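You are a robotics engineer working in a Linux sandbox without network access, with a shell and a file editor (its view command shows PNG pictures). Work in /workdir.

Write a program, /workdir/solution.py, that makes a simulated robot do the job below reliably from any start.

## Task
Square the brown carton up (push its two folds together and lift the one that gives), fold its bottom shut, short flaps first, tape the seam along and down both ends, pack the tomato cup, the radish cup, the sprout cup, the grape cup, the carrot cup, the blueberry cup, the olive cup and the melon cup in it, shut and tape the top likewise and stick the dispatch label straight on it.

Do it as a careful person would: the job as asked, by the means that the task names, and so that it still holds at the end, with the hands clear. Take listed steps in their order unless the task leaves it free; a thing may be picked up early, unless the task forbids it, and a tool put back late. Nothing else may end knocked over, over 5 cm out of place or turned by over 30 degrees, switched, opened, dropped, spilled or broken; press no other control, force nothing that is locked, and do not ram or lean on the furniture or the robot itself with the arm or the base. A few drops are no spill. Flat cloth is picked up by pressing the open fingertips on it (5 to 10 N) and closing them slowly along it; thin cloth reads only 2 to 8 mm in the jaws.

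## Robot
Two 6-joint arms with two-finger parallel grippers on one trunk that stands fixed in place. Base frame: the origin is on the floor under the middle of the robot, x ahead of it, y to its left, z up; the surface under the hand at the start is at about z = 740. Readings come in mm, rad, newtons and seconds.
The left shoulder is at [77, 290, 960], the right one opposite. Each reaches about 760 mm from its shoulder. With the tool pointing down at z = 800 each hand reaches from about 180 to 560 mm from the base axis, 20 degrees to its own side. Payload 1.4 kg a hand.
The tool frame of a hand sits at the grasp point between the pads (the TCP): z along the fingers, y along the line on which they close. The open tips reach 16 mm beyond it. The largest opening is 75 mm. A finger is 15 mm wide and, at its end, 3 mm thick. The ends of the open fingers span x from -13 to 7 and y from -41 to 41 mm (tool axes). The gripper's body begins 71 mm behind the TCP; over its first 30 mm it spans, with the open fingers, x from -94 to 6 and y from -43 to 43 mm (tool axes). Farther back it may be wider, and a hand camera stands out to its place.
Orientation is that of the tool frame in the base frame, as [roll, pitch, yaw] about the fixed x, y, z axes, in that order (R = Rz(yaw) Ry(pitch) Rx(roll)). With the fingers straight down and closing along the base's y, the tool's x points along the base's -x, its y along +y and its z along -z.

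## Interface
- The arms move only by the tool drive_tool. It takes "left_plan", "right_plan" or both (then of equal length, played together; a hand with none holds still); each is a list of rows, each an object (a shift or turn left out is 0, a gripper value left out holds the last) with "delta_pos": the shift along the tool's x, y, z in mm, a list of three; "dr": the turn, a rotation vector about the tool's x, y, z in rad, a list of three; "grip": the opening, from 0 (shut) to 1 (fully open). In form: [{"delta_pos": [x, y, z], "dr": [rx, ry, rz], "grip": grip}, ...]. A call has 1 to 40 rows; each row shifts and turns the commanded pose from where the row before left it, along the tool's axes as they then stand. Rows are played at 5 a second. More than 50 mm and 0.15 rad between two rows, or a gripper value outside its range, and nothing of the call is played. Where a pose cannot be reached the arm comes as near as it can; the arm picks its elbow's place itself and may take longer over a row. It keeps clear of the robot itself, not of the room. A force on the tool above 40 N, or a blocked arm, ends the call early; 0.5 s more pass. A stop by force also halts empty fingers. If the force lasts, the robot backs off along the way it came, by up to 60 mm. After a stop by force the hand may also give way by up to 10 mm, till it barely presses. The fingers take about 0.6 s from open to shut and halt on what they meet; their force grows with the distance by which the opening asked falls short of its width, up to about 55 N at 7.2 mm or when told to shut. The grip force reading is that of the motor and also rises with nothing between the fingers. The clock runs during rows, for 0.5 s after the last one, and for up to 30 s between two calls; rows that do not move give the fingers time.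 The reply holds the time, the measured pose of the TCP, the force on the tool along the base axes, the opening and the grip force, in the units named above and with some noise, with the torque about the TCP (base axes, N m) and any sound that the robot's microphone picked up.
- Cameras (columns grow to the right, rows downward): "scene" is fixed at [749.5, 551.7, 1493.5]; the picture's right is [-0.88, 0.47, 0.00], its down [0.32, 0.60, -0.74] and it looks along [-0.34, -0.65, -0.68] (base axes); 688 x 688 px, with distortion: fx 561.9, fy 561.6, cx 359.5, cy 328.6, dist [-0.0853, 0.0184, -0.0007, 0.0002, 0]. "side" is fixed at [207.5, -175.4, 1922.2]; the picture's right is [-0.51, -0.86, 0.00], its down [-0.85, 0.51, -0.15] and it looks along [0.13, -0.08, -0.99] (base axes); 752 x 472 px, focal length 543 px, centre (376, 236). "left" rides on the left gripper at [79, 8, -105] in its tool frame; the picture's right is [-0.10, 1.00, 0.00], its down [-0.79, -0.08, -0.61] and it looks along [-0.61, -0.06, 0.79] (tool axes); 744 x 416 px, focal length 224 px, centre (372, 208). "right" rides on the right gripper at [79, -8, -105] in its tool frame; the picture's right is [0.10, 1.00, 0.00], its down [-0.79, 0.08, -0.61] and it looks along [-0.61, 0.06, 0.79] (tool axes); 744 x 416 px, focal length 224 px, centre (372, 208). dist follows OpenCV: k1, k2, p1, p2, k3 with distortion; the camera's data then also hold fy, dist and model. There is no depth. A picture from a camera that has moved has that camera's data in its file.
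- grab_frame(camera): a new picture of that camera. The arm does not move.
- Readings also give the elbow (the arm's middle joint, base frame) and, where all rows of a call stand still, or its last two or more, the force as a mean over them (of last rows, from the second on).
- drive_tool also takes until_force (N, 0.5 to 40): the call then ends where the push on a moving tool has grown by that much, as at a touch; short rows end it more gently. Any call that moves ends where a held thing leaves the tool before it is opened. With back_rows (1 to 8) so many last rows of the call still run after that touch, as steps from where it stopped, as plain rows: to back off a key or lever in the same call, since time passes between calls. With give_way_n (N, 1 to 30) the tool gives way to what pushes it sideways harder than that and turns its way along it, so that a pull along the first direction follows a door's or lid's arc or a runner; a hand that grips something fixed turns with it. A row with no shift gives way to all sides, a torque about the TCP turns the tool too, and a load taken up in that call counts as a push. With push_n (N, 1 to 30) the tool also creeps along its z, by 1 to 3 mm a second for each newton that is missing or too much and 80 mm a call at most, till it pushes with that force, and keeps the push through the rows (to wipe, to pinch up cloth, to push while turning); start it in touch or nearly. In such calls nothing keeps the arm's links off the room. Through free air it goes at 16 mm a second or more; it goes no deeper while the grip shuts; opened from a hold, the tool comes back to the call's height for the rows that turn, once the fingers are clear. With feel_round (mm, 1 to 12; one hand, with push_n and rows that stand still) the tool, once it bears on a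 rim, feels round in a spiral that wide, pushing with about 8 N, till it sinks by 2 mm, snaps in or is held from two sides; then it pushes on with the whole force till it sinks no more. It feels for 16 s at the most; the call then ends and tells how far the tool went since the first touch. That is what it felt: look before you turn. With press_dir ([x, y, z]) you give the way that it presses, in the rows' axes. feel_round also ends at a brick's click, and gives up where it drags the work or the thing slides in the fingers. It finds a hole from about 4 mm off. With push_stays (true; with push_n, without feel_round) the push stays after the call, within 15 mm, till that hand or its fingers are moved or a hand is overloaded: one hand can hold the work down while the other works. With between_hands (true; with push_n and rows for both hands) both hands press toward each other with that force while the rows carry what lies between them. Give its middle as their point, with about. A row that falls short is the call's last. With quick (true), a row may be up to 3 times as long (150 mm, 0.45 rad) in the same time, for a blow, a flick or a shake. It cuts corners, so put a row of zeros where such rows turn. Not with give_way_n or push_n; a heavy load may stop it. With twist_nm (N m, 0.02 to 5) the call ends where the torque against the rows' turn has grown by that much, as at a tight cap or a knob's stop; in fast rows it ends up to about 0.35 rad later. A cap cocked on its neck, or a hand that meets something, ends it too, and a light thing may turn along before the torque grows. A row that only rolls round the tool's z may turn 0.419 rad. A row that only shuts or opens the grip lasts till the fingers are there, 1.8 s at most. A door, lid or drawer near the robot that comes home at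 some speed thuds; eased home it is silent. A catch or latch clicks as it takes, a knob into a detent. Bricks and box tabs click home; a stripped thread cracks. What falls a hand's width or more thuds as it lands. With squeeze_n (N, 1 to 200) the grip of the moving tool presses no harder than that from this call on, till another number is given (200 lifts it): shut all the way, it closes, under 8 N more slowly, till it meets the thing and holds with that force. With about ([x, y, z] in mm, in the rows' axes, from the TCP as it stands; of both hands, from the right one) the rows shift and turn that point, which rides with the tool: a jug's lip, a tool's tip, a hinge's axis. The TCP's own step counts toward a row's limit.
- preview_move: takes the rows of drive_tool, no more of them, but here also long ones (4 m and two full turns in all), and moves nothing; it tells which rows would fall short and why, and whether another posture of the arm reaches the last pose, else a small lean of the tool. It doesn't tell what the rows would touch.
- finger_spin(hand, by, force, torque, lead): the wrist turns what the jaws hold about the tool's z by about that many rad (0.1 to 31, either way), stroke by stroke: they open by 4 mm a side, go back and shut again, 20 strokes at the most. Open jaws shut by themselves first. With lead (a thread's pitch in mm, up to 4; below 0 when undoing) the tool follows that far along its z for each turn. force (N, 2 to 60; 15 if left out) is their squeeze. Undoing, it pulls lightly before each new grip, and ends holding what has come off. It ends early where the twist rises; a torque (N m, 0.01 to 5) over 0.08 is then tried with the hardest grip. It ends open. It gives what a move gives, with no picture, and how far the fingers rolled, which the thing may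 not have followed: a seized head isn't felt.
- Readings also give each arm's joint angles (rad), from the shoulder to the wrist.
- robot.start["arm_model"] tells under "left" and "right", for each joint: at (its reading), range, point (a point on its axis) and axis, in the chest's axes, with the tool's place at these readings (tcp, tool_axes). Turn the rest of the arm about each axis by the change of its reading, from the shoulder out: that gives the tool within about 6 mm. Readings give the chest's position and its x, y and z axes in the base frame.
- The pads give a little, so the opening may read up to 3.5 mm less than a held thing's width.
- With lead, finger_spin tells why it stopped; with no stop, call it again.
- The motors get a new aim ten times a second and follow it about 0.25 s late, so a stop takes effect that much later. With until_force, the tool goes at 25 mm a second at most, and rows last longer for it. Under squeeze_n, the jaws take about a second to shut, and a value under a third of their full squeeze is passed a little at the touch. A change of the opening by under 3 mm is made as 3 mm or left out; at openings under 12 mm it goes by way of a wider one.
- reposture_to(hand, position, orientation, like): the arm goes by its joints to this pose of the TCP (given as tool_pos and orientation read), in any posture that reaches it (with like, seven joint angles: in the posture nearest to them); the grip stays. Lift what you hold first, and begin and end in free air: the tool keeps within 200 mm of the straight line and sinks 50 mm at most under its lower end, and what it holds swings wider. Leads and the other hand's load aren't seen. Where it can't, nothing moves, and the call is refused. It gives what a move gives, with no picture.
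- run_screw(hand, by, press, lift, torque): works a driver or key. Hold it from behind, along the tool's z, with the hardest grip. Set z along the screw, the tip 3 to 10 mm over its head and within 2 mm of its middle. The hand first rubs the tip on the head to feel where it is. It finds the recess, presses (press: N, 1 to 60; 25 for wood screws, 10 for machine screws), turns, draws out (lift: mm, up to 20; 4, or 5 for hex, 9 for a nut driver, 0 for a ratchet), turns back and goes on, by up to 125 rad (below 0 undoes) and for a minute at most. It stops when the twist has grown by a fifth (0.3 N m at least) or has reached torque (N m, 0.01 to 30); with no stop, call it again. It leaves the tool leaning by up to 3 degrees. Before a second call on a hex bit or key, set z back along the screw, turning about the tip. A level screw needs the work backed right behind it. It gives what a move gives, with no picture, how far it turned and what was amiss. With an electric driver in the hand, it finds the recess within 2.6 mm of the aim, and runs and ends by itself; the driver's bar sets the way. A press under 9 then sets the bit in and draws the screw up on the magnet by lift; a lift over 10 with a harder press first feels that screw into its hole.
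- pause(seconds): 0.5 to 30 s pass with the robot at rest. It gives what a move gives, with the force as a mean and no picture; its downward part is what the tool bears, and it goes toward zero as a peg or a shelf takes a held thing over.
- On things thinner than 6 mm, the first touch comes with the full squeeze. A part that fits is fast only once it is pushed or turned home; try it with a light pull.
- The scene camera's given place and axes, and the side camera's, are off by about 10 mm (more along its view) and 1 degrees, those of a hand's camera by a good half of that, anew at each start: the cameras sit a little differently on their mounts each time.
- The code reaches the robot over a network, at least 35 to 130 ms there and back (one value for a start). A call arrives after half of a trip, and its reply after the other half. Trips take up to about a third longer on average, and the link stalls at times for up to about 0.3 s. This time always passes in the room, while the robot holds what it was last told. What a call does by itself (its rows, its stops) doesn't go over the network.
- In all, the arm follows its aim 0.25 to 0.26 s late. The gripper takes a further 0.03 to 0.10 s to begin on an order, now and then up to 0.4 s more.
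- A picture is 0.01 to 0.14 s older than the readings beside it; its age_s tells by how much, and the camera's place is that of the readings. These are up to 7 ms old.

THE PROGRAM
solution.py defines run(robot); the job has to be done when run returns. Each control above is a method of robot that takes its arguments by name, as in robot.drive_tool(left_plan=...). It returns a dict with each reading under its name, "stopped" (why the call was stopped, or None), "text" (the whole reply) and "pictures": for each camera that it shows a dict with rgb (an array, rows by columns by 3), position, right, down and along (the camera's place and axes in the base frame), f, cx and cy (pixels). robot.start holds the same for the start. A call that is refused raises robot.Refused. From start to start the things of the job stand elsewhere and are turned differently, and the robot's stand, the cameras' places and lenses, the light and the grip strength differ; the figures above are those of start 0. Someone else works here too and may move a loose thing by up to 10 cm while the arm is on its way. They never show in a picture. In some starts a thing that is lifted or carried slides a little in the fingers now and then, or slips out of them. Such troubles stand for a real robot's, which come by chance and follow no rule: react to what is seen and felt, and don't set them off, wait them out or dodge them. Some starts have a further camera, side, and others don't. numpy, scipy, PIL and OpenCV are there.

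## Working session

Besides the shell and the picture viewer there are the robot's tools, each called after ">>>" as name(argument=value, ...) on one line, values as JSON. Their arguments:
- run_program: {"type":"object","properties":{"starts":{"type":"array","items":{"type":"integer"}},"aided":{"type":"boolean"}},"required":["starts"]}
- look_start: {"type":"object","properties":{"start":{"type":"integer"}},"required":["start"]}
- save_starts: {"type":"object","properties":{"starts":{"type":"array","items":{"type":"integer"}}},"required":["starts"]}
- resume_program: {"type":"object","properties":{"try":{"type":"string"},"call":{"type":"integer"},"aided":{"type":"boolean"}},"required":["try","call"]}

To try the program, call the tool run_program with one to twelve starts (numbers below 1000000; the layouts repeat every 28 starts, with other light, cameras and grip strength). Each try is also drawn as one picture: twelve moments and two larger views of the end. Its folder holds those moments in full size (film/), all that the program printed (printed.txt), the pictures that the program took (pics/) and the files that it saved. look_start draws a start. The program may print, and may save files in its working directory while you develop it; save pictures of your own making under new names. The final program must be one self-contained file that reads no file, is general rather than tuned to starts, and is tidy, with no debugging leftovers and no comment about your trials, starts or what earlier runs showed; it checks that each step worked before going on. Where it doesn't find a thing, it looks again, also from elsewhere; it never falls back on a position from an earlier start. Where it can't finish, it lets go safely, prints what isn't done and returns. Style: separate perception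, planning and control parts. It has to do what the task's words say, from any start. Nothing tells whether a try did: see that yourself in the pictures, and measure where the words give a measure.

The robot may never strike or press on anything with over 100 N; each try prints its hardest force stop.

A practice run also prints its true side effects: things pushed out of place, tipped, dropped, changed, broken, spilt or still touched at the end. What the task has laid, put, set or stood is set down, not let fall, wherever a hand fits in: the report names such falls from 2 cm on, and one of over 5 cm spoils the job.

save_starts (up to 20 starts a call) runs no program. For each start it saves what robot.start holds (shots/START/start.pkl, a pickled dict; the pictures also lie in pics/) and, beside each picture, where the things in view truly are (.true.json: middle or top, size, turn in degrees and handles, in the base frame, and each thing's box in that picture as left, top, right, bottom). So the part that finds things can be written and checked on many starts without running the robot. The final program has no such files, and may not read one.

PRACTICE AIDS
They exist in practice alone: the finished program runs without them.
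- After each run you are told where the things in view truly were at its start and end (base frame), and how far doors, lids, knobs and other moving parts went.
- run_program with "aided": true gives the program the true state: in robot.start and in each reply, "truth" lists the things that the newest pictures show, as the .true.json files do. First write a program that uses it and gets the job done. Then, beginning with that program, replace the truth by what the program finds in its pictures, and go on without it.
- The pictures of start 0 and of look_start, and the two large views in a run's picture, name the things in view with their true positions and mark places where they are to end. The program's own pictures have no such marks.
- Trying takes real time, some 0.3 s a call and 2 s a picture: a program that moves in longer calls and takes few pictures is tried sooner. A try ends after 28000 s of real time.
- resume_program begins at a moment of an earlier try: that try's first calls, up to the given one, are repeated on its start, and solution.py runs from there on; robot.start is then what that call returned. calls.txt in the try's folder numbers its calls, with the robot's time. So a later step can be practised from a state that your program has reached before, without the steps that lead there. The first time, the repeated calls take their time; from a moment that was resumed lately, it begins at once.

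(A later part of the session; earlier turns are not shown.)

```bash
cd /workdir && ls dev runs | head -120 && wc -l dev/*.py
```

```text
dev:
arms.py
body.py
cam.py
ctl.py
e1.py
e10.py
e11.py
e12.py
e13.py
e14.py
e15.py
e16.py
e17.py
e18.py
e19.py
e2.py
e20.py
e21.py
e22.py
e23.py
e24.py
e25.py
e3.py
e4.py
e5.py
e6.py
e7.py
e8.py
e9.py
fake.py
kin.py
lib2.py
plans.py
t0.py
tools.py
world.py

runs:
003_start0
004_start8
005_start11
006_start11
007_start11
008_start11
009_start11
010_start11
011_start11
012_start11
013_start11
014_start11
015_start11
016_start11
017_start11
018_start11
019_start11
020_start11
021_start11
022_start11
023_start11
024_start11
025_start11
026_start11
027_start11
028_start11
029_start11
030_start11
031_start11
032_start11
033_start11
034_start11
035_start11
036_start11
037_start11
038_start11
039_start11
040_start11
041_start11
042_start11
043_start11
044_start11
045_start11
046_start11
047_start11
048_start11
049_start11
050_start11
051_start11
052_start11
053_start11
054_start11
055_start11
056_start11
057_start11
058_start11
059_start11
060_start11
061_start11
062_start11
063_start11
   118 dev/arms.py
   179 dev/body.py
    21 dev/cam.py
   241 dev/ctl.py
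    20 dev/e1.py
    41 dev/e10.py
    28 dev/e11.py
    29 dev/e12.py
    27 dev/e13.py
    20 dev/e14.py
    46 dev/e15.py
    45 dev/e16.py
    65 dev/e17.py
    12 dev/e18.py
    87 dev/e19.py
    19 dev/e2.py
    25 dev/e20.py
    19 dev/e21.py
    22 dev/e22.py
    15 dev/e23.py
    17 dev/e24.py
    13 dev/e25.py
    11 dev/e3.py
    16 dev/e4.py
    19 dev/e5.py
    14 dev/e6.py
    18 dev/e7.py
    31 dev/e8.py
    28 dev/e9.py
    37 dev/fake.py
   218 dev/kin.py
   177 dev/lib2.py
   159 dev/plans.py
    46 dev/t0.py
   131 dev/tools.py
   105 dev/world.py
  2119 total
```

```bash
cd /workdir && cat dev/kin.py dev/body.py
```

```text
import math
import numpy as np
import cv2
from scipy.spatial.transform import Rotation

# ---------------------------------------------------------------- geometry

X, Y, Z = np.eye(3)
HANDS = ("left", "right")


def vec(*values):
    return np.array(values, float)


def unit(v):
    v = np.asarray(v, float)
    return v / max(float(np.linalg.norm(v)), 1e-12)


def norm(v):
    return float(np.linalg.norm(v))


def cross(a, b):
    return np.array([a[1] * b[2] - a[2] * b[1], a[2] * b[0] - a[0] * b[2], a[0] * b[1] - a[1] * b[0]])


def sind(degrees):
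    return math.sin(math.radians(degrees))


def cosd(degrees):
    return math.cos(math.radians(degrees))


def rot(rotvec):
    return cv2.Rodrigues(np.asarray(rotvec, float))[0]


def turn(axis, degrees):
    return rot(unit(axis) * math.radians(degrees))


def rotvec_of(R):
    return Rotation.from_matrix(R).as_rotvec()


def pose(R=None, p=(0, 0, 0)):
    T = np.eye(4)
    if R is not None:
        T[:3, :3] = R
    T[:3, 3] = p
    return T


def inv(T):
    return pose(T[:3, :3].T, -T[:3, :3].T @ T[:3, 3])


def apply(T, points):
    return np.asarray(points, float) @ T[:3, :3].T + T[:3, 3]


def shifted(T, d):
    return pose(T[:3, :3], T[:3, 3] + np.asarray(d, float))


def about(point, axis, degrees):
    """The rigid motion that turns about a line."""
    R = turn(axis, degrees)
    point = np.asarray(point, float)
    return pose(R, point - R @ point)


def axes_zx(z, x):
    z = unit(z)
    x = unit(np.asarray(x, float) - z * np.dot(x, z))
    return np.column_stack([x, cross(z, x), z])


def axes_zy(z, y):
    z = unit(z)
    y = unit(np.asarray(y, float) - z * np.dot(y, z))
    return np.column_stack([cross(y, z), y, z])


def heading(degrees):
    return vec(math.cos(math.radians(degrees)), math.sin(math.radians(degrees)), 0)


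def bearing(v):
    return math.degrees(math.atan2(v[1], v[0]))


def wrap(degrees, period=360.0):
    return (degrees + period / 2) % period - period / 2


def blend(A, B, s):
    return pose(A[:3, :3] @ rot(rotvec_of(A[:3, :3].T @ B[:3, :3]) * s), A[:3, 3] * (1 - s) + B[:3, 3] * s)


def gap(A, B):
    """Distance (mm) and angle (rad) between two poses."""
    c = (np.trace(A[:3, :3].T @ B[:3, :3]) - 1) / 2
    return norm(A[:3, 3] - B[:3, 3]), math.acos(max(-1.0, min(1.0, c)))


# -------------------------------------------------------------- kinematics

class Kinematics:
    """Forward and closed-form inverse kinematics of one arm, from the robot's arm model."""

    USED = [0, 1, 3, 4, 5, 6]

    def __init__(self, start, hand):
        model = start["arm_model"][hand]
        chest = pose(np.array(start["chest axes"], float).T, start["chest position"])
        self.q0 = np.array(model["at"], float)[self.USED]
        self.low, self.high = np.array(model["range"], float)[self.USED].T
        self.points = apply(chest, np.array(model["point"], float)[self.USED])
        self.axes = np.array([unit(chest[:3, :3] @ a) for a in np.array(model["axis"], float)[self.USED]])
        tool = np.array(model["tool_axes"], float)
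        self.tool0 = chest @ pose(axes_zx(tool[2], tool[0]), model["tcp"])
        pts, ax = self.points, self.axes
        self.wrist0 = pts[5] + ax[5] * np.dot(pts[4] - pts[5], ax[5])
        self.wrist_in_tool = apply(inv(self.tool0), self.wrist0)
        self.base = pts[0]
        self.side0 = ax[1]
        self.out0 = cross(self.side0, Z)
        flat = lambda p: vec(np.dot(p - self.base, self.out0), p[2])
        self.shoulder2 = flat(pts[1])
        links = [flat(pts[2]) - flat(pts[1]), flat(pts[3]) - flat(pts[2]), flat(self.wrist0) - flat(pts[3])]
        self.length = [norm(v) for v in links]
        self.pitch0 = [-math.atan2(v[1], v[0]) for v in links]
        self.low[2] = self.q0[2] - (self.pitch0[1] - self.pitch0[0]) + 0.15

    def chain(self, q):
        """The motion of each link from the model's posture."""
        T, out = np.eye(4), []
        for k in range(6):
            R = rot(self.axes[k] * (q[k] - self.q0[k]))
            T = T @ pose(R, self.points[k] - R @ self.points[k])
            out.append(T)
        return out

    def forward(self, q):
        return self.chain(q)[-1] @ self.tool0

    def skeleton(self, q):
        """Shoulder, elbow, wrist pitch joint and wrist centre, and the tool's pose."""
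        c = self.chain(q)
        pts = [apply(c[0], self.points[1]), apply(c[1], self.points[2]), apply(c[2], self.points[3]),
               apply(c[3], self.wrist0)]
        return np.array(pts), c[-1] @ self.tool0

    def inverse(self, T):
        """Joint angles for a tool pose (limits unchecked), or None where the arm is too short."""
        w = apply(T, self.wrist_in_tool) - self.base
        azimuth = math.atan2(w[1], w[0])
        out = vec(math.cos(azimuth), math.sin(azimuth), 0)
        side = cross(Z, out)
        q = self.q0.copy()
        swing = math.radians(wrap(math.degrees(azimuth) - bearing(self.out0)))
        q[0] += swing * np.sign(self.axes[0][2])
        q[0] = (q[0] + math.pi - 0.2) % (2 * math.pi) - math.pi + 0.2
        z = T[:3, 2]
        pitch = -math.atan2(z[2], np.dot(z, out))
        if pitch < -1.9:
            pitch += 2 * math.pi
        r = math.hypot(w[0], w[1]) - self.length[2] * math.cos(pitch) - self.shoulder2[0]
        h = w[2] + self.base[2] + self.length[2] * math.sin(pitch) - self.shoulder2[1]
        a, b, d = self.length[0], self.length[1], math.hypot(r, h)
        if d >= a + b or d <= abs(a - b):
            return None
        line = -math.atan2(h, r)
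        upper = line - math.acos((a * a + d * d - b * b) / (2 * a * d))
        fore = line + math.acos((b * b + d * d - a * a) / (2 * b * d))
        q[1] += upper - self.pitch0[0]
        q[2] += fore - self.pitch0[1] - (upper - self.pitch0[0])
        q[3] += pitch - self.pitch0[2] - (fore - self.pitch0[1])
        rest = (rot(Z * swing) @ rot(self.side0 * (pitch - self.pitch0[2]))).T @ T[:3, :3]
        yaw_axis, z0 = self.axes[4], self.tool0[:3, 2]
        yaw = math.atan2(np.dot(cross(z0, rest[:, 2]), yaw_axis), np.dot(z0, rest[:, 2]))
        q[4] += yaw
        x0, x = self.tool0[:3, 0], rot(-yaw_axis * yaw) @ rest[:, 0]
        q[5] += math.atan2(np.dot(cross(x0, x), self.axes[5]), np.dot(x0, x))
        q[5] = (q[5] + math.pi) % (2 * math.pi) - math.pi
        return q

    def margin(self, q):
        """How far (rad) the posture is from its nearest joint limit; below 0 beyond one."""
        if q is None:
            return -9.0
        return float(min((q - self.low).min(), (self.high - q).min()))

    def slack(self, T):
        return self.margin(self.inverse(T))

    def jacobian(self, q, point):
        """Rows: the motion (mm) of a point of the hand and its turn, for a turn of each joint."""
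        J = np.zeros((6, 6))
        for k, T in enumerate(self.chain(q)):
            axis = T[:3, :3] @ self.axes[k]
            J[:3, k], J[3:, k] = cross(axis, point - apply(T, self.points[k])), axis
        return J

    STIFFNESS = np.array([250.0, 320.0, 280.0, 13.5, 13.5, 12.0])

    def loaded(self, T, force, point=None, torque=(0, 0, 0)):
        """The pose to command so that the soft arm, standing at T, exerts this force (N) at the point."""
        q = self.inverse(T)
        if q is None:
            return T
        J = self.jacobian(q, T[:3, 3] if point is None else point)
        tau = J[:3].T @ np.asarray(force, float) / 1000 + J[3:].T @ np.asarray(torque, float)
        return self.forward(q + tau / self.STIFFNESS) @ inv(self.forward(q)) @ T


# ------------------------------------------------- planning: room and paths

TABLE = 740.0
TIP = vec(-3, 0, 16)
FULL_OPENING = 75.0
CAMERA_IN_TOOL = {"left": vec(79, 8, -105), "right": vec(79, -8, -105)}
FINGER_BALLS = np.array([[-3, 1, 12, 4.5], [-5, 2, 3, 9], [-5, 4, -12, 11], [-24, 3, -14, 9], [-6, 8, -32, 13],
                         [-27, 7, -34, 12], [-48, 5, -36, 10], [-6, 15, -58, 16], [-34, 15, -58, 16],
                         [-60, 14, -58, 16], [-83, 14, -62, 16]], float)
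FINGERTIPS = [0, 1, len(FINGER_BALLS), len(FINGER_BALLS) + 1]
FINGER_ENDS = [k + n for n in (0, len(FINGER_BALLS)) for k in range(4)]
FINGERS = list(range(2 * len(FINGER_BALLS)))
PALM_BALLS = np.array([[-12, 26, -84, 20], [-12, -26, -84, 20], [-76, 26, -84, 20], [-76, -26, -84, 20],
                       [-44, 18, -92, 28], [-44, -18, -92, 28], [-44, 0, -128, 35], [-44, 0, -166, 36],
                       [12, 0, -98, 14], [38, 0, -101, 9], [57, 0, -103, 9]], float)


def box(T, half):
    return T, np.asarray(half, float), False


def drum(T, radius, half_height):
    return T, vec(radius, radius, half_height), True


def hand_balls(hand, opening):
    """Balls (x, y, z, radius) that cover a hand, in its tool frame; the fingers' balls come first."""
    one = FINGER_BALLS + vec(0, opening / 2, 0, 0)
    return np.vstack([one, one * vec(1, -1, 1, 1), PALM_BALLS, np.append(CAMERA_IN_TOOL[hand], 20)])


def placed(T, balls):
    return np.column_stack([apply(T, balls[:, :3]), balls[:, 3]])


def arm_balls(kin, q, tool_balls):
    """Balls that cover the hand (first) and the moving links of an arm."""
    links = kin.chain(q)
    shoulder, elbow, pitch = (apply(links[k], kin.points[k + 1]) for k in range(3))
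    wrist = apply(links[3], kin.wrist0)
    motor = wrist + 1.4 * (apply(links[3], kin.points[4]) - wrist)
    along = unit(pitch - elbow)
    knee = elbow + 14 * along + 56 * cross(along, links[0][:3, :3] @ kin.side0)
    centres = [motor, (motor + pitch) / 2] + [pitch + (knee - pitch) * s for s in (0, 0.2, 0.4, 0.6, 0.8, 1)] \
        + [elbow + (shoulder - elbow) * s for s in (0, 0.25, 0.5)]
    radii = [36, 36, 42, 38, 38, 42, 48, 48, 48, 42, 42]
    return np.vstack([placed(links[-1] @ kin.tool0, tool_balls), np.column_stack([centres, radii])])


class Room:
    """What an arm has to keep clear of: named groups of boxes and drums, and balls."""

    def __init__(self, groups, balls=None):
        self.groups = groups
        shapes = [s for group in groups.values() for s in group]
        self.names = [name for name, group in groups.items() for _ in group]
        self.axes = np.array([s[0][:3, :3] for s in shapes])
        self.offsets = np.einsum("sj,sjk->sk", np.array([s[0][:3, 3] for s in shapes]), self.axes)[:, None]
        self.halves = np.array([s[1] for s in shapes])[:, None]
        self.round = np.array([s[2] for s in shapes])
        self.balls = balls

    def without(self, *names):
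        return Room({k: v for k, v in self.groups.items() if k not in names}, self.balls)

    def plus(self, **groups):
        return Room({**self.groups, **groups}, self.balls)

    def gaps(self, balls):
        """The free distance from each shape (rows) to each ball (columns)."""
        local = np.abs(balls[:, :3] @ self.axes - self.offsets)
        local[self.round, :, 0] = np.hypot(local[self.round, :, 0], local[self.round, :, 1])
        local[self.round, :, 1] = 0
        out = local - self.halves
        return np.sqrt((np.maximum(out, 0) ** 2).sum(2)) + np.minimum(out.max(2), 0) - balls[:, 3]

    def clearance(self, balls):
        least = self.gaps(balls).min()
        return float(least if self.balls is None else min(least, ball_gap(balls, self.balls)))


def ball_gap(a, b):
    d = np.sqrt(((a[:, None, :3] - b[None, :, :3]) ** 2).sum(2))
    return float((d - a[:, None, 3] - b[None, :, 3]).min())


FIXED_SHAPES = {
    "table": [box(pose(None, [0, 0, TABLE - 100]), [3000, 3000, 100])],
    "robot": [box(pose(None, [0, 0, 830]), [125, 420, 70]), drum(pose(None, [-60, 0, 1200]), 70, 400),
              box(pose(None, [0, 0, 1450]), [170, 120, 110])],
}


class PathPlanner:
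    """Free moves of one arm in joint space: straight if that is clear, else by two random trees."""

    WEIGHTS = vec(1.0, 1.0, 0.8, 0.55, 0.5, 0.4)

    def __init__(self, kin, room, tool_balls, seed=0):
        self.kin, self.room, self.tool_balls = kin, room, tool_balls
        self.random = np.random.default_rng(seed)
        self.low, self.high = kin.low + 0.1, kin.high - 0.1
        self.low[4], self.high[4] = kin.low[4] + 0.2, kin.high[4] - 0.2
        self.ends, self.margin = [], 0.0

    def clearance(self, q):
        return self.room.clearance(arm_balls(self.kin, q, self.tool_balls))

    def distance(self, a, b):
        return np.sqrt((((a - b) * self.WEIGHTS) ** 2).sum(-1))

    def free(self, q):
        """Near the ends the path may be as tight as they are; elsewhere it keeps the margin."""
        need = min([self.margin] + [c - 1 + 60 * self.distance(q, end) for end, c in self.ends])
        return self.clearance(q) >= need

    def open_between(self, a, b):
        count = max(1, math.ceil(self.distance(a, b) / 0.035))
        order = sorted(range(1, count + 1), key=lambda k: -(k & -k))
        return all(self.free(a + (b - a) * k / count) for k in order)

    def plan(self, start, goal):
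        self.ends = [(start, self.clearance(start)), (goal, self.clearance(goal))]
        for self.margin, rounds in ((35, 250), (20, 500), (8, 1500)):
            path = [start, goal] if self.open_between(start, goal) else self.grow(start, goal, rounds)
            if path:
                return self.shorten(path)
        return None

    def sample(self, start, goal, spread):
        middle = start + (goal - start) * self.random.random()
        return np.clip(middle + self.random.normal(0, spread, 6) / np.sqrt(self.WEIGHTS), self.low, self.high)

    def grow(self, start, goal, rounds):
        trees = [([start], [-1]), ([goal], [-1])]
        for k in range(rounds):
            mine, other = trees[k % 2], trees[1 - k % 2]
            target = self.sample(start, goal, self.random.choice([0.15, 0.3, 0.6]))
            if self.extend(mine, target, 2) is not None and self.extend(other, mine[0][-1], 30):
                halves = []
                for nodes, parents in trees:
                    chain, at = [], len(nodes) - 1
                    while at >= 0:
                        chain.append(nodes[at])
                        at = parents[at]
                    halves.append(chain)
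                return halves[0][::-1] + halves[1][1:]
        return None

    def extend(self, tree, target, steps):
        """True if the tree has reached the target, False if it came nearer, None if it is stuck."""
        nodes, parents = tree
        at, result = int(np.argmin(self.distance(np.array(nodes), target))), None
        for _ in range(steps):
            far = self.distance(nodes[at], target)
            q = nodes[at] + (target - nodes[at]) * min(1.0, 0.16 / max(far, 1e-9))
            if not self.open_between(nodes[at], q):
                break
            nodes.append(q)
            parents.append(at)
            at, result = len(nodes) - 1, far <= 0.16
            if result:
                break
        return result

    def shorten(self, path):
        for _ in range(40 if len(path) > 2 else 0):
            if len(path) < 3:
                break
            i, j = sorted(self.random.choice(len(path) - 1, 2, replace=False))
            a = path[i] + (path[i + 1] - path[i]) * self.random.random()
            b = path[j] + (path[j + 1] - path[j]) * self.random.random()
            if self.open_between(path[i], path[j + 1]):
                path = path[:i + 1] + path[j + 1:]
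            elif self.open_between(a, b):
                path = path[:i + 1] + [a, b] + path[j + 1:]
        return path
```

```bash
cd /workdir && cat dev/world.py dev/arms.py dev/plans.py
```

```text
# ------------------------------------------------------ what is known of the job

CUP_RADIUS, CUP_HEIGHT = 27.0, 60.0
HALF_LENGTH, HALF_WIDTH, HALF_HEIGHT, BOARD, FLAP = 125.0, 85.0, 48.0, 4.0, 86.0
SIDES = ("left", "right", "near", "far")
ROLLER, ROLLER_RADIUS = vec(231, -32, 0), 14.5
GUN_BALLS = np.array([[-45, 0, 0, 22], [-15, 0, 0, 22], [118, 26, 0, 52], [90, 50, 0, 30], [146, 50, 0, 30],
                      [118, 55, 0, 30], [146, 2, 0, 30], [90, 2, 0, 30], [185, -10, 0, 28], [218, -20, 14, 16],
                      [218, -20, -14, 16], [232, -41, 14, 14], [232, -41, -14, 14]], float)


class Carton:
    """The carton as a ring of four walls. Its frame has x along the length, toward the robot's right, and z
    through the opening that is being worked on. Flap angles run from 0 (straight on) to 90 (shut)."""

    def __init__(self, T, skew=90.0, upper=None, lower=None):
        self.T, self.skew = T, skew
        self.upper = dict(upper or dict.fromkeys(SIDES, 0.0))
        self.lower = dict(lower or dict.fromkeys(SIDES, 0.0))

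    def but(self, T=None, skew=None, **upper):
        return Carton(self.T if T is None else T, self.skew if skew is None else skew, {**self.upper, **upper},
                      self.lower)

    def wall(self, side):
        """A wall's frame (x along it, y outward, z as the carton's) at its middle, and its half length."""
        slant = vec(cosd(self.skew), sind(self.skew), 0)
        across = vec(slant[1], -slant[0], 0)
        out, middle, half = {"left": (-across, -X * HALF_LENGTH, HALF_WIDTH), "right": (across, X * HALF_LENGTH, HALF_WIDTH),
                             "near": (-Y, -slant * HALF_WIDTH, HALF_LENGTH), "far": (Y, slant * HALF_WIDTH, HALF_LENGTH)}[side]
        return self.T @ pose(axes_zy(Z, out), middle + out * BOARD / 2), half

    def flap(self, side, angle=None, upper=True):
        """A flap's frame on the middle of its crease: x along the crease, y out of its face, z toward its edge."""
        W, half = self.wall(side)
        if angle is None:
            angle = (self.upper if upper else self.lower)[side]
        height = HALF_HEIGHT - (BOARD if half == HALF_WIDTH else 0)
        return W @ pose(None if upper else turn(Y, 180)) @ pose(turn(X, angle), Z * height)

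    def flap_shape(self, side, angle=None, upper=True):
        return box(self.flap(side, angle, upper) @ pose(None, Z * FLAP / 2), [self.wall(side)[1] - 2, BOARD / 2, FLAP / 2])

    def groups(self):
        walls = [box(W, [half + 2, BOARD / 2, HALF_HEIGHT]) for W, half in map(self.wall, SIDES)]
        out = {"carton": walls + [self.flap_shape(side, upper=False) for side in SIDES]}
        return {**out, **{side + " flap": [self.flap_shape(side)] for side in SIDES}}


def gun_shapes(G):
    return [box(G, [60, 12, 20]), drum(G @ pose(None, [118, 26, 2]), 55, 30), drum(G @ pose(None, ROLLER), 15, 28),
            box(G @ pose(turn(Z, -55), [197, 0, 0]), [55, 16, 28]), box(G @ pose(None, [150, -10, -27]), [85, 35, 2])]


def feeder_shapes(L):
    """L is the label's frame: y along its length, away from the end that stands out."""
    return [box(L @ pose(None, [0, 28, -38]), [50, 58, 38]), box(L, [38, 57, 1])]


class World:
    def __init__(self):
        self.cups, self.carton, self.gun, self.label, self.leaflet = {}, None, None, None, []

    def groups(self):
        out = dict(FIXED_SHAPES)
        out.update({name: [drum(pose(None, p + Z * CUP_HEIGHT / 2), CUP_RADIUS + 1, CUP_HEIGHT / 2)] for name, p in self.cups.items()})
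        if self.carton is not None:
            out.update(self.carton.groups())
        if self.gun is not None:
            out["gun"] = gun_shapes(self.gun)
        if self.label is not None:
            out["feeder"] = feeder_shapes(self.label)
        if self.leaflet:
            out["leaflet"] = self.leaflet
        return out


# ------------------------------------------------------- planning: hand poses

def strain(kin, T, room, tool_balls, skip=None, want=25.0):
    """How awkward a tool pose is: 0 with room to spare, 1 at a joint's end or in touch, more beyond.
    The balls that `skip` picks may touch. Also gives the arm's balls."""
    q = kin.inverse(T)
    if q is None:
        return 6 + norm(T[:3, 3] - kin.base) / 200, None
    balls = arm_balls(kin, q, tool_balls)
    tested = balls if skip is None else np.delete(balls, skip, 0)
    return max(0.0, 1 - kin.margin(q) / 0.35, 1 - room.clearance(tested) / want), balls


def minimise(cost, seeds, spread, rounds=14, brood=14, seed=1):
    """A small evolution strategy: the best parameters near the seeds, and their cost."""
    random = np.random.default_rng(seed)
    spread = np.asarray(spread, float)
    pool = sorted(((cost(np.asarray(s, float)), k, np.asarray(s, float)) for k, s in enumerate(seeds)))
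    for k in range(rounds):
        parents = pool[:max(1, 4 - 4 * k // rounds)]
        scale = 0.85 ** (k * 14 / rounds)
        for j in range(brood):
            child = parents[j % len(parents)][2] + random.normal(0, 1, len(spread)) * spread * scale
            pool.append((cost(child), len(seeds) + k * brood + j, child))
        pool = sorted(pool)[:4]
    return pool[0][2], pool[0][0]


# ----------------------------------------------------------------- control

class Trouble(Exception):
    """A step cannot go on as planned."""


def between(start, poses, step, swing):
    """Evenly spaced poses from the start through the given ones."""
    out = []
    for goal in poses:
        far, angle = gap(start, goal)
        count = max(1, math.ceil(far / step - 1e-6), math.ceil(angle / swing - 1e-6))
        out += [blend(start, goal, (k + 1) / count) for k in range(count)]
        start = goal
    return out


class Arms:
    """Both arms: readings, the commanded poses, and moves given as poses in the base frame."""

    def __init__(self, robot, world):
        self.robot, self.world, self.state = robot, world, robot.start
        self.kin = {hand: Kinematics(robot.start, hand) for hand in HANDS}
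        self.aim = {hand: self.read(hand) for hand in HANDS}
        self.load = {hand: np.zeros((0, 4)) for hand in HANDS}

    def read(self, hand):
        R = Rotation.from_euler("xyz", self.state[hand + "_orientation"]).as_matrix()
        return pose(R, self.state[hand + "_tool_pos"])

    def joints(self, hand):
        return np.array(self.state[hand + "_joint angles"], float)[Kinematics.USED]

    def force(self, hand):
        return np.array(self.state[hand + "_ft_force"], float)

    def opening(self, hand):
        return float(self.state[hand + "_opening"])

    def tool_balls(self, hand, opening=None):
        return np.vstack([hand_balls(hand, self.opening(hand) if opening is None else opening), self.load[hand]])

    def room(self, hand):
        """All that this hand has to keep clear of, with the other arm where it is now."""
        other = HANDS[1 - HANDS.index(hand)]
        return Room(self.world.groups(), arm_balls(self.kin[other], self.joints(other), self.tool_balls(other)))

    def play(self, paths, grips=None, **options):
        """Plays poses, one a row, for one hand or both. Gives None, or why the move ended early."""
        count = max(len(path) for path in paths.values())
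        for first in range(0, count, 40):
            plans = {}
            for hand, path in paths.items():
                rows = []
                for k in range(first, min(first + 40, count)):
                    T = path[min(k, len(path) - 1)]
                    step = inv(self.aim[hand]) @ T
                    rows.append({"delta_pos": step[:3, 3].tolist(), "dr": rotvec_of(step[:3, :3]).tolist()})
                    self.aim[hand] = T
                if grips and grips.get(hand) is not None:
                    rows[0]["grip"] = min(1.0, max(0.0, grips[hand] / FULL_OPENING))
                plans[hand + "_plan"] = rows
            self.state = self.robot.drive_tool(**plans, **options)
            why = self.state["stopped"] or ("out of reach" if "out of reach" in self.state["text"] else None)
            if why:
                self.aim.update({hand: self.read(hand) for hand in paths})
                return why
        return None

    def move(self, hand, *poses, step=25.0, swing=0.11, grip=None, **options):
        return self.play({hand: between(self.aim[hand], poses, step, swing)}, {hand: grip}, **options)

    def both(self, pairs, step=25.0, swing=0.11, grips=None, **options):
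        """Moves both hands in step through pairs of poses (left, right)."""
        paths, last = {hand: [] for hand in HANDS}, [self.aim[hand] for hand in HANDS]
        for pair in pairs:
            count = max(len(between(a, [b], step, swing)) for a, b in zip(last, pair))
            for hand, a, b in zip(HANDS, last, pair):
                paths[hand] += [blend(a, b, (k + 1) / count) for k in range(count)]
            last = pair
        return self.play(paths, grips, **options)

    def grip(self, hand, opening, rows=1, **options):
        return self.play({hand: [self.aim[hand]] * rows}, {hand: opening}, **options)

    def travel(self, hand, goal, grip=None, room=None, pace=1.0):
        """Goes to a pose by a clear way; the fingers go to the given opening (mm) meanwhile."""
        kin = self.kin[hand]
        target = kin.inverse(goal)
        if kin.margin(target) < 0:
            raise Trouble("a pose is out of the %s arm's reach" % hand)
        balls = self.tool_balls(hand, max(self.opening(hand), grip or 0))
        room = room or self.room(hand)
        if room.clearance(arm_balls(kin, target, balls)) < 0:
            raise Trouble("something is in the %s arm's way" % hand)
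        for attempt in range(2):
            start = kin.inverse(self.aim[hand])
            start = self.joints(hand) if start is None else start
            way = PathPlanner(kin, room, balls, attempt).plan(start, target)
            if way is None:
                break
            rows, last, before = [], self.aim[hand], self.aim[hand]
            for a, b in zip(way, way[1:]):
                for s in np.linspace(0, 1, 2 + int(np.abs(b - a).max() / 0.012))[1:]:
                    T = kin.forward(a + (b - a) * s)
                    far, angle = gap(last, T)
                    if far > 38 * pace or angle > 0.13:
                        rows.append(before)
                        last = before
                    before = T
            why = self.play({hand: between(self.aim[hand], rows + [goal], 48, 0.148)}, {hand: grip})
            far, angle = gap(self.read(hand), goal)
            if why is None and far < 14 and angle < 0.07:
                return
            self.aim[hand] = self.read(hand)
        raise Trouble("no clear way for the %s arm" % hand)


def tool_at(p, R, point=TIP):
    return pose(R, p - R @ point)


FLOOR = 745


def lowest(carton):
    return min(T[2, 3] - np.abs(T[2, :3]) @ half for group in carton.groups().values() for T, half, _ in group)


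def set_down(carton):
    return carton.but(shifted(carton.T, Z * (TABLE - lowest(carton))))


def end_grip(hand, place, pitch, lean, out=0.0):
    """In the carton's frame: an open hand with both tips on an end wall."""
    inward = X if hand == "left" else -X
    way = vec(0, cosd(pitch), sind(pitch))
    R = axes_zx(inward * cosd(lean) + way * sind(lean), inward * sind(lean) - way * cosd(lean))
    return tool_at(vec(0, *place) - inward * (HALF_LENGTH + BOARD + out), R)


def carry_path(carton, goal, count=6, lift=20.0):
    """The carton's poses from where it stands to the goal, clear of the table."""
    path = [set_down(carton.but(blend(carton.T, goal, k / count))).T for k in range(count + 1)]
    return [path[0]] + [shifted(T, Z * lift) for T in path] + [path[-1]]


def plan_carry(kins, world, goal):
    """Where both hands press on the end walls to carry the carton to the goal: their poses in its frame."""
    path = carry_path(world.carton, goal, 4)
    room = Room(world.groups()).without(*world.carton.groups())
    body = Room(world.carton.but(np.eye(4)).groups())
    balls = {hand: hand_balls(hand, FULL_OPENING) for hand in HANDS}

    def cost(hand, place, pitch, lean):
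        grip, off = end_grip(hand, place, pitch, lean), end_grip(hand, place, pitch, lean, 25)
        worst = [1 - body.clearance(np.delete(placed(grip, balls[hand]), FINGER_ENDS, 0)) / 15]
        for T, local in [(path[0], off), (path[-1], off)] + [(T, grip) for T in path[2:-2] + [path[0], path[-1]]]:
            value, arm = strain(kins[hand], T @ local, room, balls[hand], want=20)
            if arm is not None:
                value = max(value, 1 - body.clearance(placed(inv(T), arm[len(balls[hand]):])) / 25,
                            1 - (np.delete(arm[:, 2] - arm[:, 3], FINGER_ENDS).min() - FLOOR) / 25)
            worst.append(value)
        return max(worst) + 0.1 * np.mean(worst)

    def total(p):
        both = [cost("left", p[:2], p[2], p[3]), cost("right", p[:2], p[4], p[5])]
        reach = max(abs(p[1]) + 41 * abs(cosd(pitch)) for pitch in (p[2], p[4]))
        return max(both) + 0.3 * sum(both) + max(0, max(abs(p[0]) + 41 * abs(sind(pitch)) for pitch in (p[2], p[4])) - 64) / 8 + max(0, reach - 44) / 15 + norm(p[:2]) / 100 + max(0, p[3] - 26, p[5] - 26) / 5

    seeds = []
    for down in (20, 45, 70, 100, 130):
        way = world.carton.T[:3, :3].T @ (X * cosd(down) - Z * sind(down))
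        pitch = math.degrees(math.atan2(way[2], way[1]))
        seeds += [(s, t, pitch, lean, pitch, lean) for s, t in ((0, 0), (35, 0), (-35, 0), (0, 25)) for lean in (15, 25)]
    p, value = minimise(total, seeds, (12, 6, 12, 7, 12, 7), rounds=20)
    return p, [cost("left", p[:2], p[2], p[3]), cost("right", p[:2], p[4], p[5])]


def camera_mount(hand):
    side = 1 if hand == "left" else -1
    return pose(axes_zx([-0.61, -0.06 * side, 0.79], [-0.10 * side, 1, 0]), CAMERA_IN_TOOL[hand])


def plan_view(kin, hand, room, tool_balls, points, eye, near=None, seed=1):
    """A tool pose from which the hand's camera, about at `eye`, has the points in the free part of its picture."""
    points, mount = np.atleast_2d(points), camera_mount(hand)
    span = norm(eye - points.mean(0))

    def cost(q):
        balls = arm_balls(kin, q, tool_balls)
        camera = kin.forward(q) @ mount
        local = apply(inv(camera), points)
        u, v = (local[:, :2] / np.maximum(local[:, 2:], 20)).T
        outside = max(0, np.abs(u).max() - 1.3) + max(0, v.max() + 0.2) + max(0, -0.8 - v.min())
        tight = max(0, 1 - kin.margin(q) / 0.25) + 2 * max(0, 1 - room.clearance(balls) / 45)
        away = 0 if near is None else 0.04 * norm(q - near)
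        return 3 * outside + 2 * tight + norm(camera[:3, 3] - eye) / span + 0.1 * abs(u.mean()) + away

    seeds = [kin.q0] + ([] if near is None else [near])
    look = unit(points.mean(0) - eye)
    for roll in range(0, 360, 30):
        R = turn(look, roll) @ axes_zx(look, cross(look, vec(0.3, 0.5, 0.8))) @ turn(X, -25)
        q = kin.inverse(pose(R, eye) @ inv(mount))
        if q is not None:
            seeds.append(np.clip(q, kin.low + 0.2, kin.high - 0.2))
    q, value = minimise(cost, seeds, [0.2] * 6, rounds=30, seed=seed)
    return kin.forward(q), value


def attitude(head, pitch, roll):
    """Tool axes: the fingers point toward `head` and `pitch` degrees down; with no roll they close level."""
    return turn(Z, head) @ turn(Y, pitch - 90) @ axes_zx(-Z, -X) @ turn(Z, roll)


def plan_stroke(kin, tool_balls, stops, skip=FINGERTIPS, want=20.0, extra=None, point=TIP, seed=1):
    """Tool poses that lead a point of the hand through the stops, each a place and the room at that moment.
    The hand turns evenly on the way; `extra` may add a cost for each pose. Also gives the worst strain."""
    shares = np.linspace(0, 1, len(stops))

    def poses(p):
        return [tool_at(place, attitude(*(p[:3] + (2 * s - 1) * p[3:])), point) for (place, _), s in zip(stops, shares)]

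    def strains(p):
        return [strain(kin, T, room, tool_balls, skip, want)[0] + (extra(k, T) if extra else 0)
                for k, (T, (_, room)) in enumerate(zip(poses(p), stops))]

    def cost(p):
        values = strains(p)
        return max(values) + 0.3 * np.mean(values) + norm(p[3:]) / 400 + abs(p[2]) / 1500

    home = bearing(stops[len(stops) // 2][0] - kin.base)
    seeds = [(home + head, pitch, roll, 0, 0, 0) for head in (-70, -35, 0, 35, 70) for pitch in (15, 40, 65, 85)
             for roll in (-90, -45, 0, 45, 90)]
    p, _ = minimise(cost, seeds, (15, 10, 20, 8, 8, 8), seed=seed)
    return poses(p), max(strains(p))


def flap_grip(carton, side, along, depth, slant, flip):
    """A tool pose with the pads on both faces of a flap, the fingers coming over its edge at a slant."""
    R = axes_zy(-Z * cosd(slant) + X * sind(slant), Y * flip)
    return carton.flap(side) @ pose(R, [along, 0, FLAP - depth])


def plan_flap_carry(kin, hand, world, room, goal):
    """A grip on the roof flap by which one hand can stand the carton up at the goal."""
    path = carry_path(world.carton, goal, 4, 10)
    room = room.without(*world.carton.groups())
    local = world.carton.but(np.eye(4))
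    body = Room(local.groups()).without("far flap")
    balls = hand_balls(hand, 24)

    def strains(p, flip):
        along, slant, first, last = p
        depth = 26
        values = [1 - (71 * cosd(slant) - 94 * abs(sind(slant)) - depth + 12) / 15 if slant * flip < 0 else
                  1 - (85 * cosd(slant) - 99 * abs(sind(slant)) - depth + 12) / 15]
        for k, T in enumerate(path):
            bend = first + (last - first) * min(1, max(0, (k - 1) / (len(path) - 3)))
            grip = flap_grip(local.but(far=bend), "far", along, depth, slant, flip)
            values.append(strain(kin, T @ grip, room, balls)[0])
            if k in (0, len(path) - 1):
                values += [1 - body.clearance(placed(grip, balls)) / 12,
                           strain(kin, T @ grip @ pose(None, -Z * 50), room, balls)[0]]
        return values

    results = []
    for flip in (1, -1):
        def cost(p):
            values = strains(p, flip)
            return max(values) + 0.2 * np.mean(values) + abs(p[0]) / 200 + abs(p[2]) / 100 + abs(p[3]) / 80
        seeds = [(along, slant, -25, 20) for along in (-50, 0, 50) for slant in (-25, 0, 25)]
        p, value = minimise(cost, seeds, (15, 10, 8, 8), rounds=12)
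        results.append((value, flip, p, strains(p, flip)))
    return min(results, key=lambda r: r[0])
```

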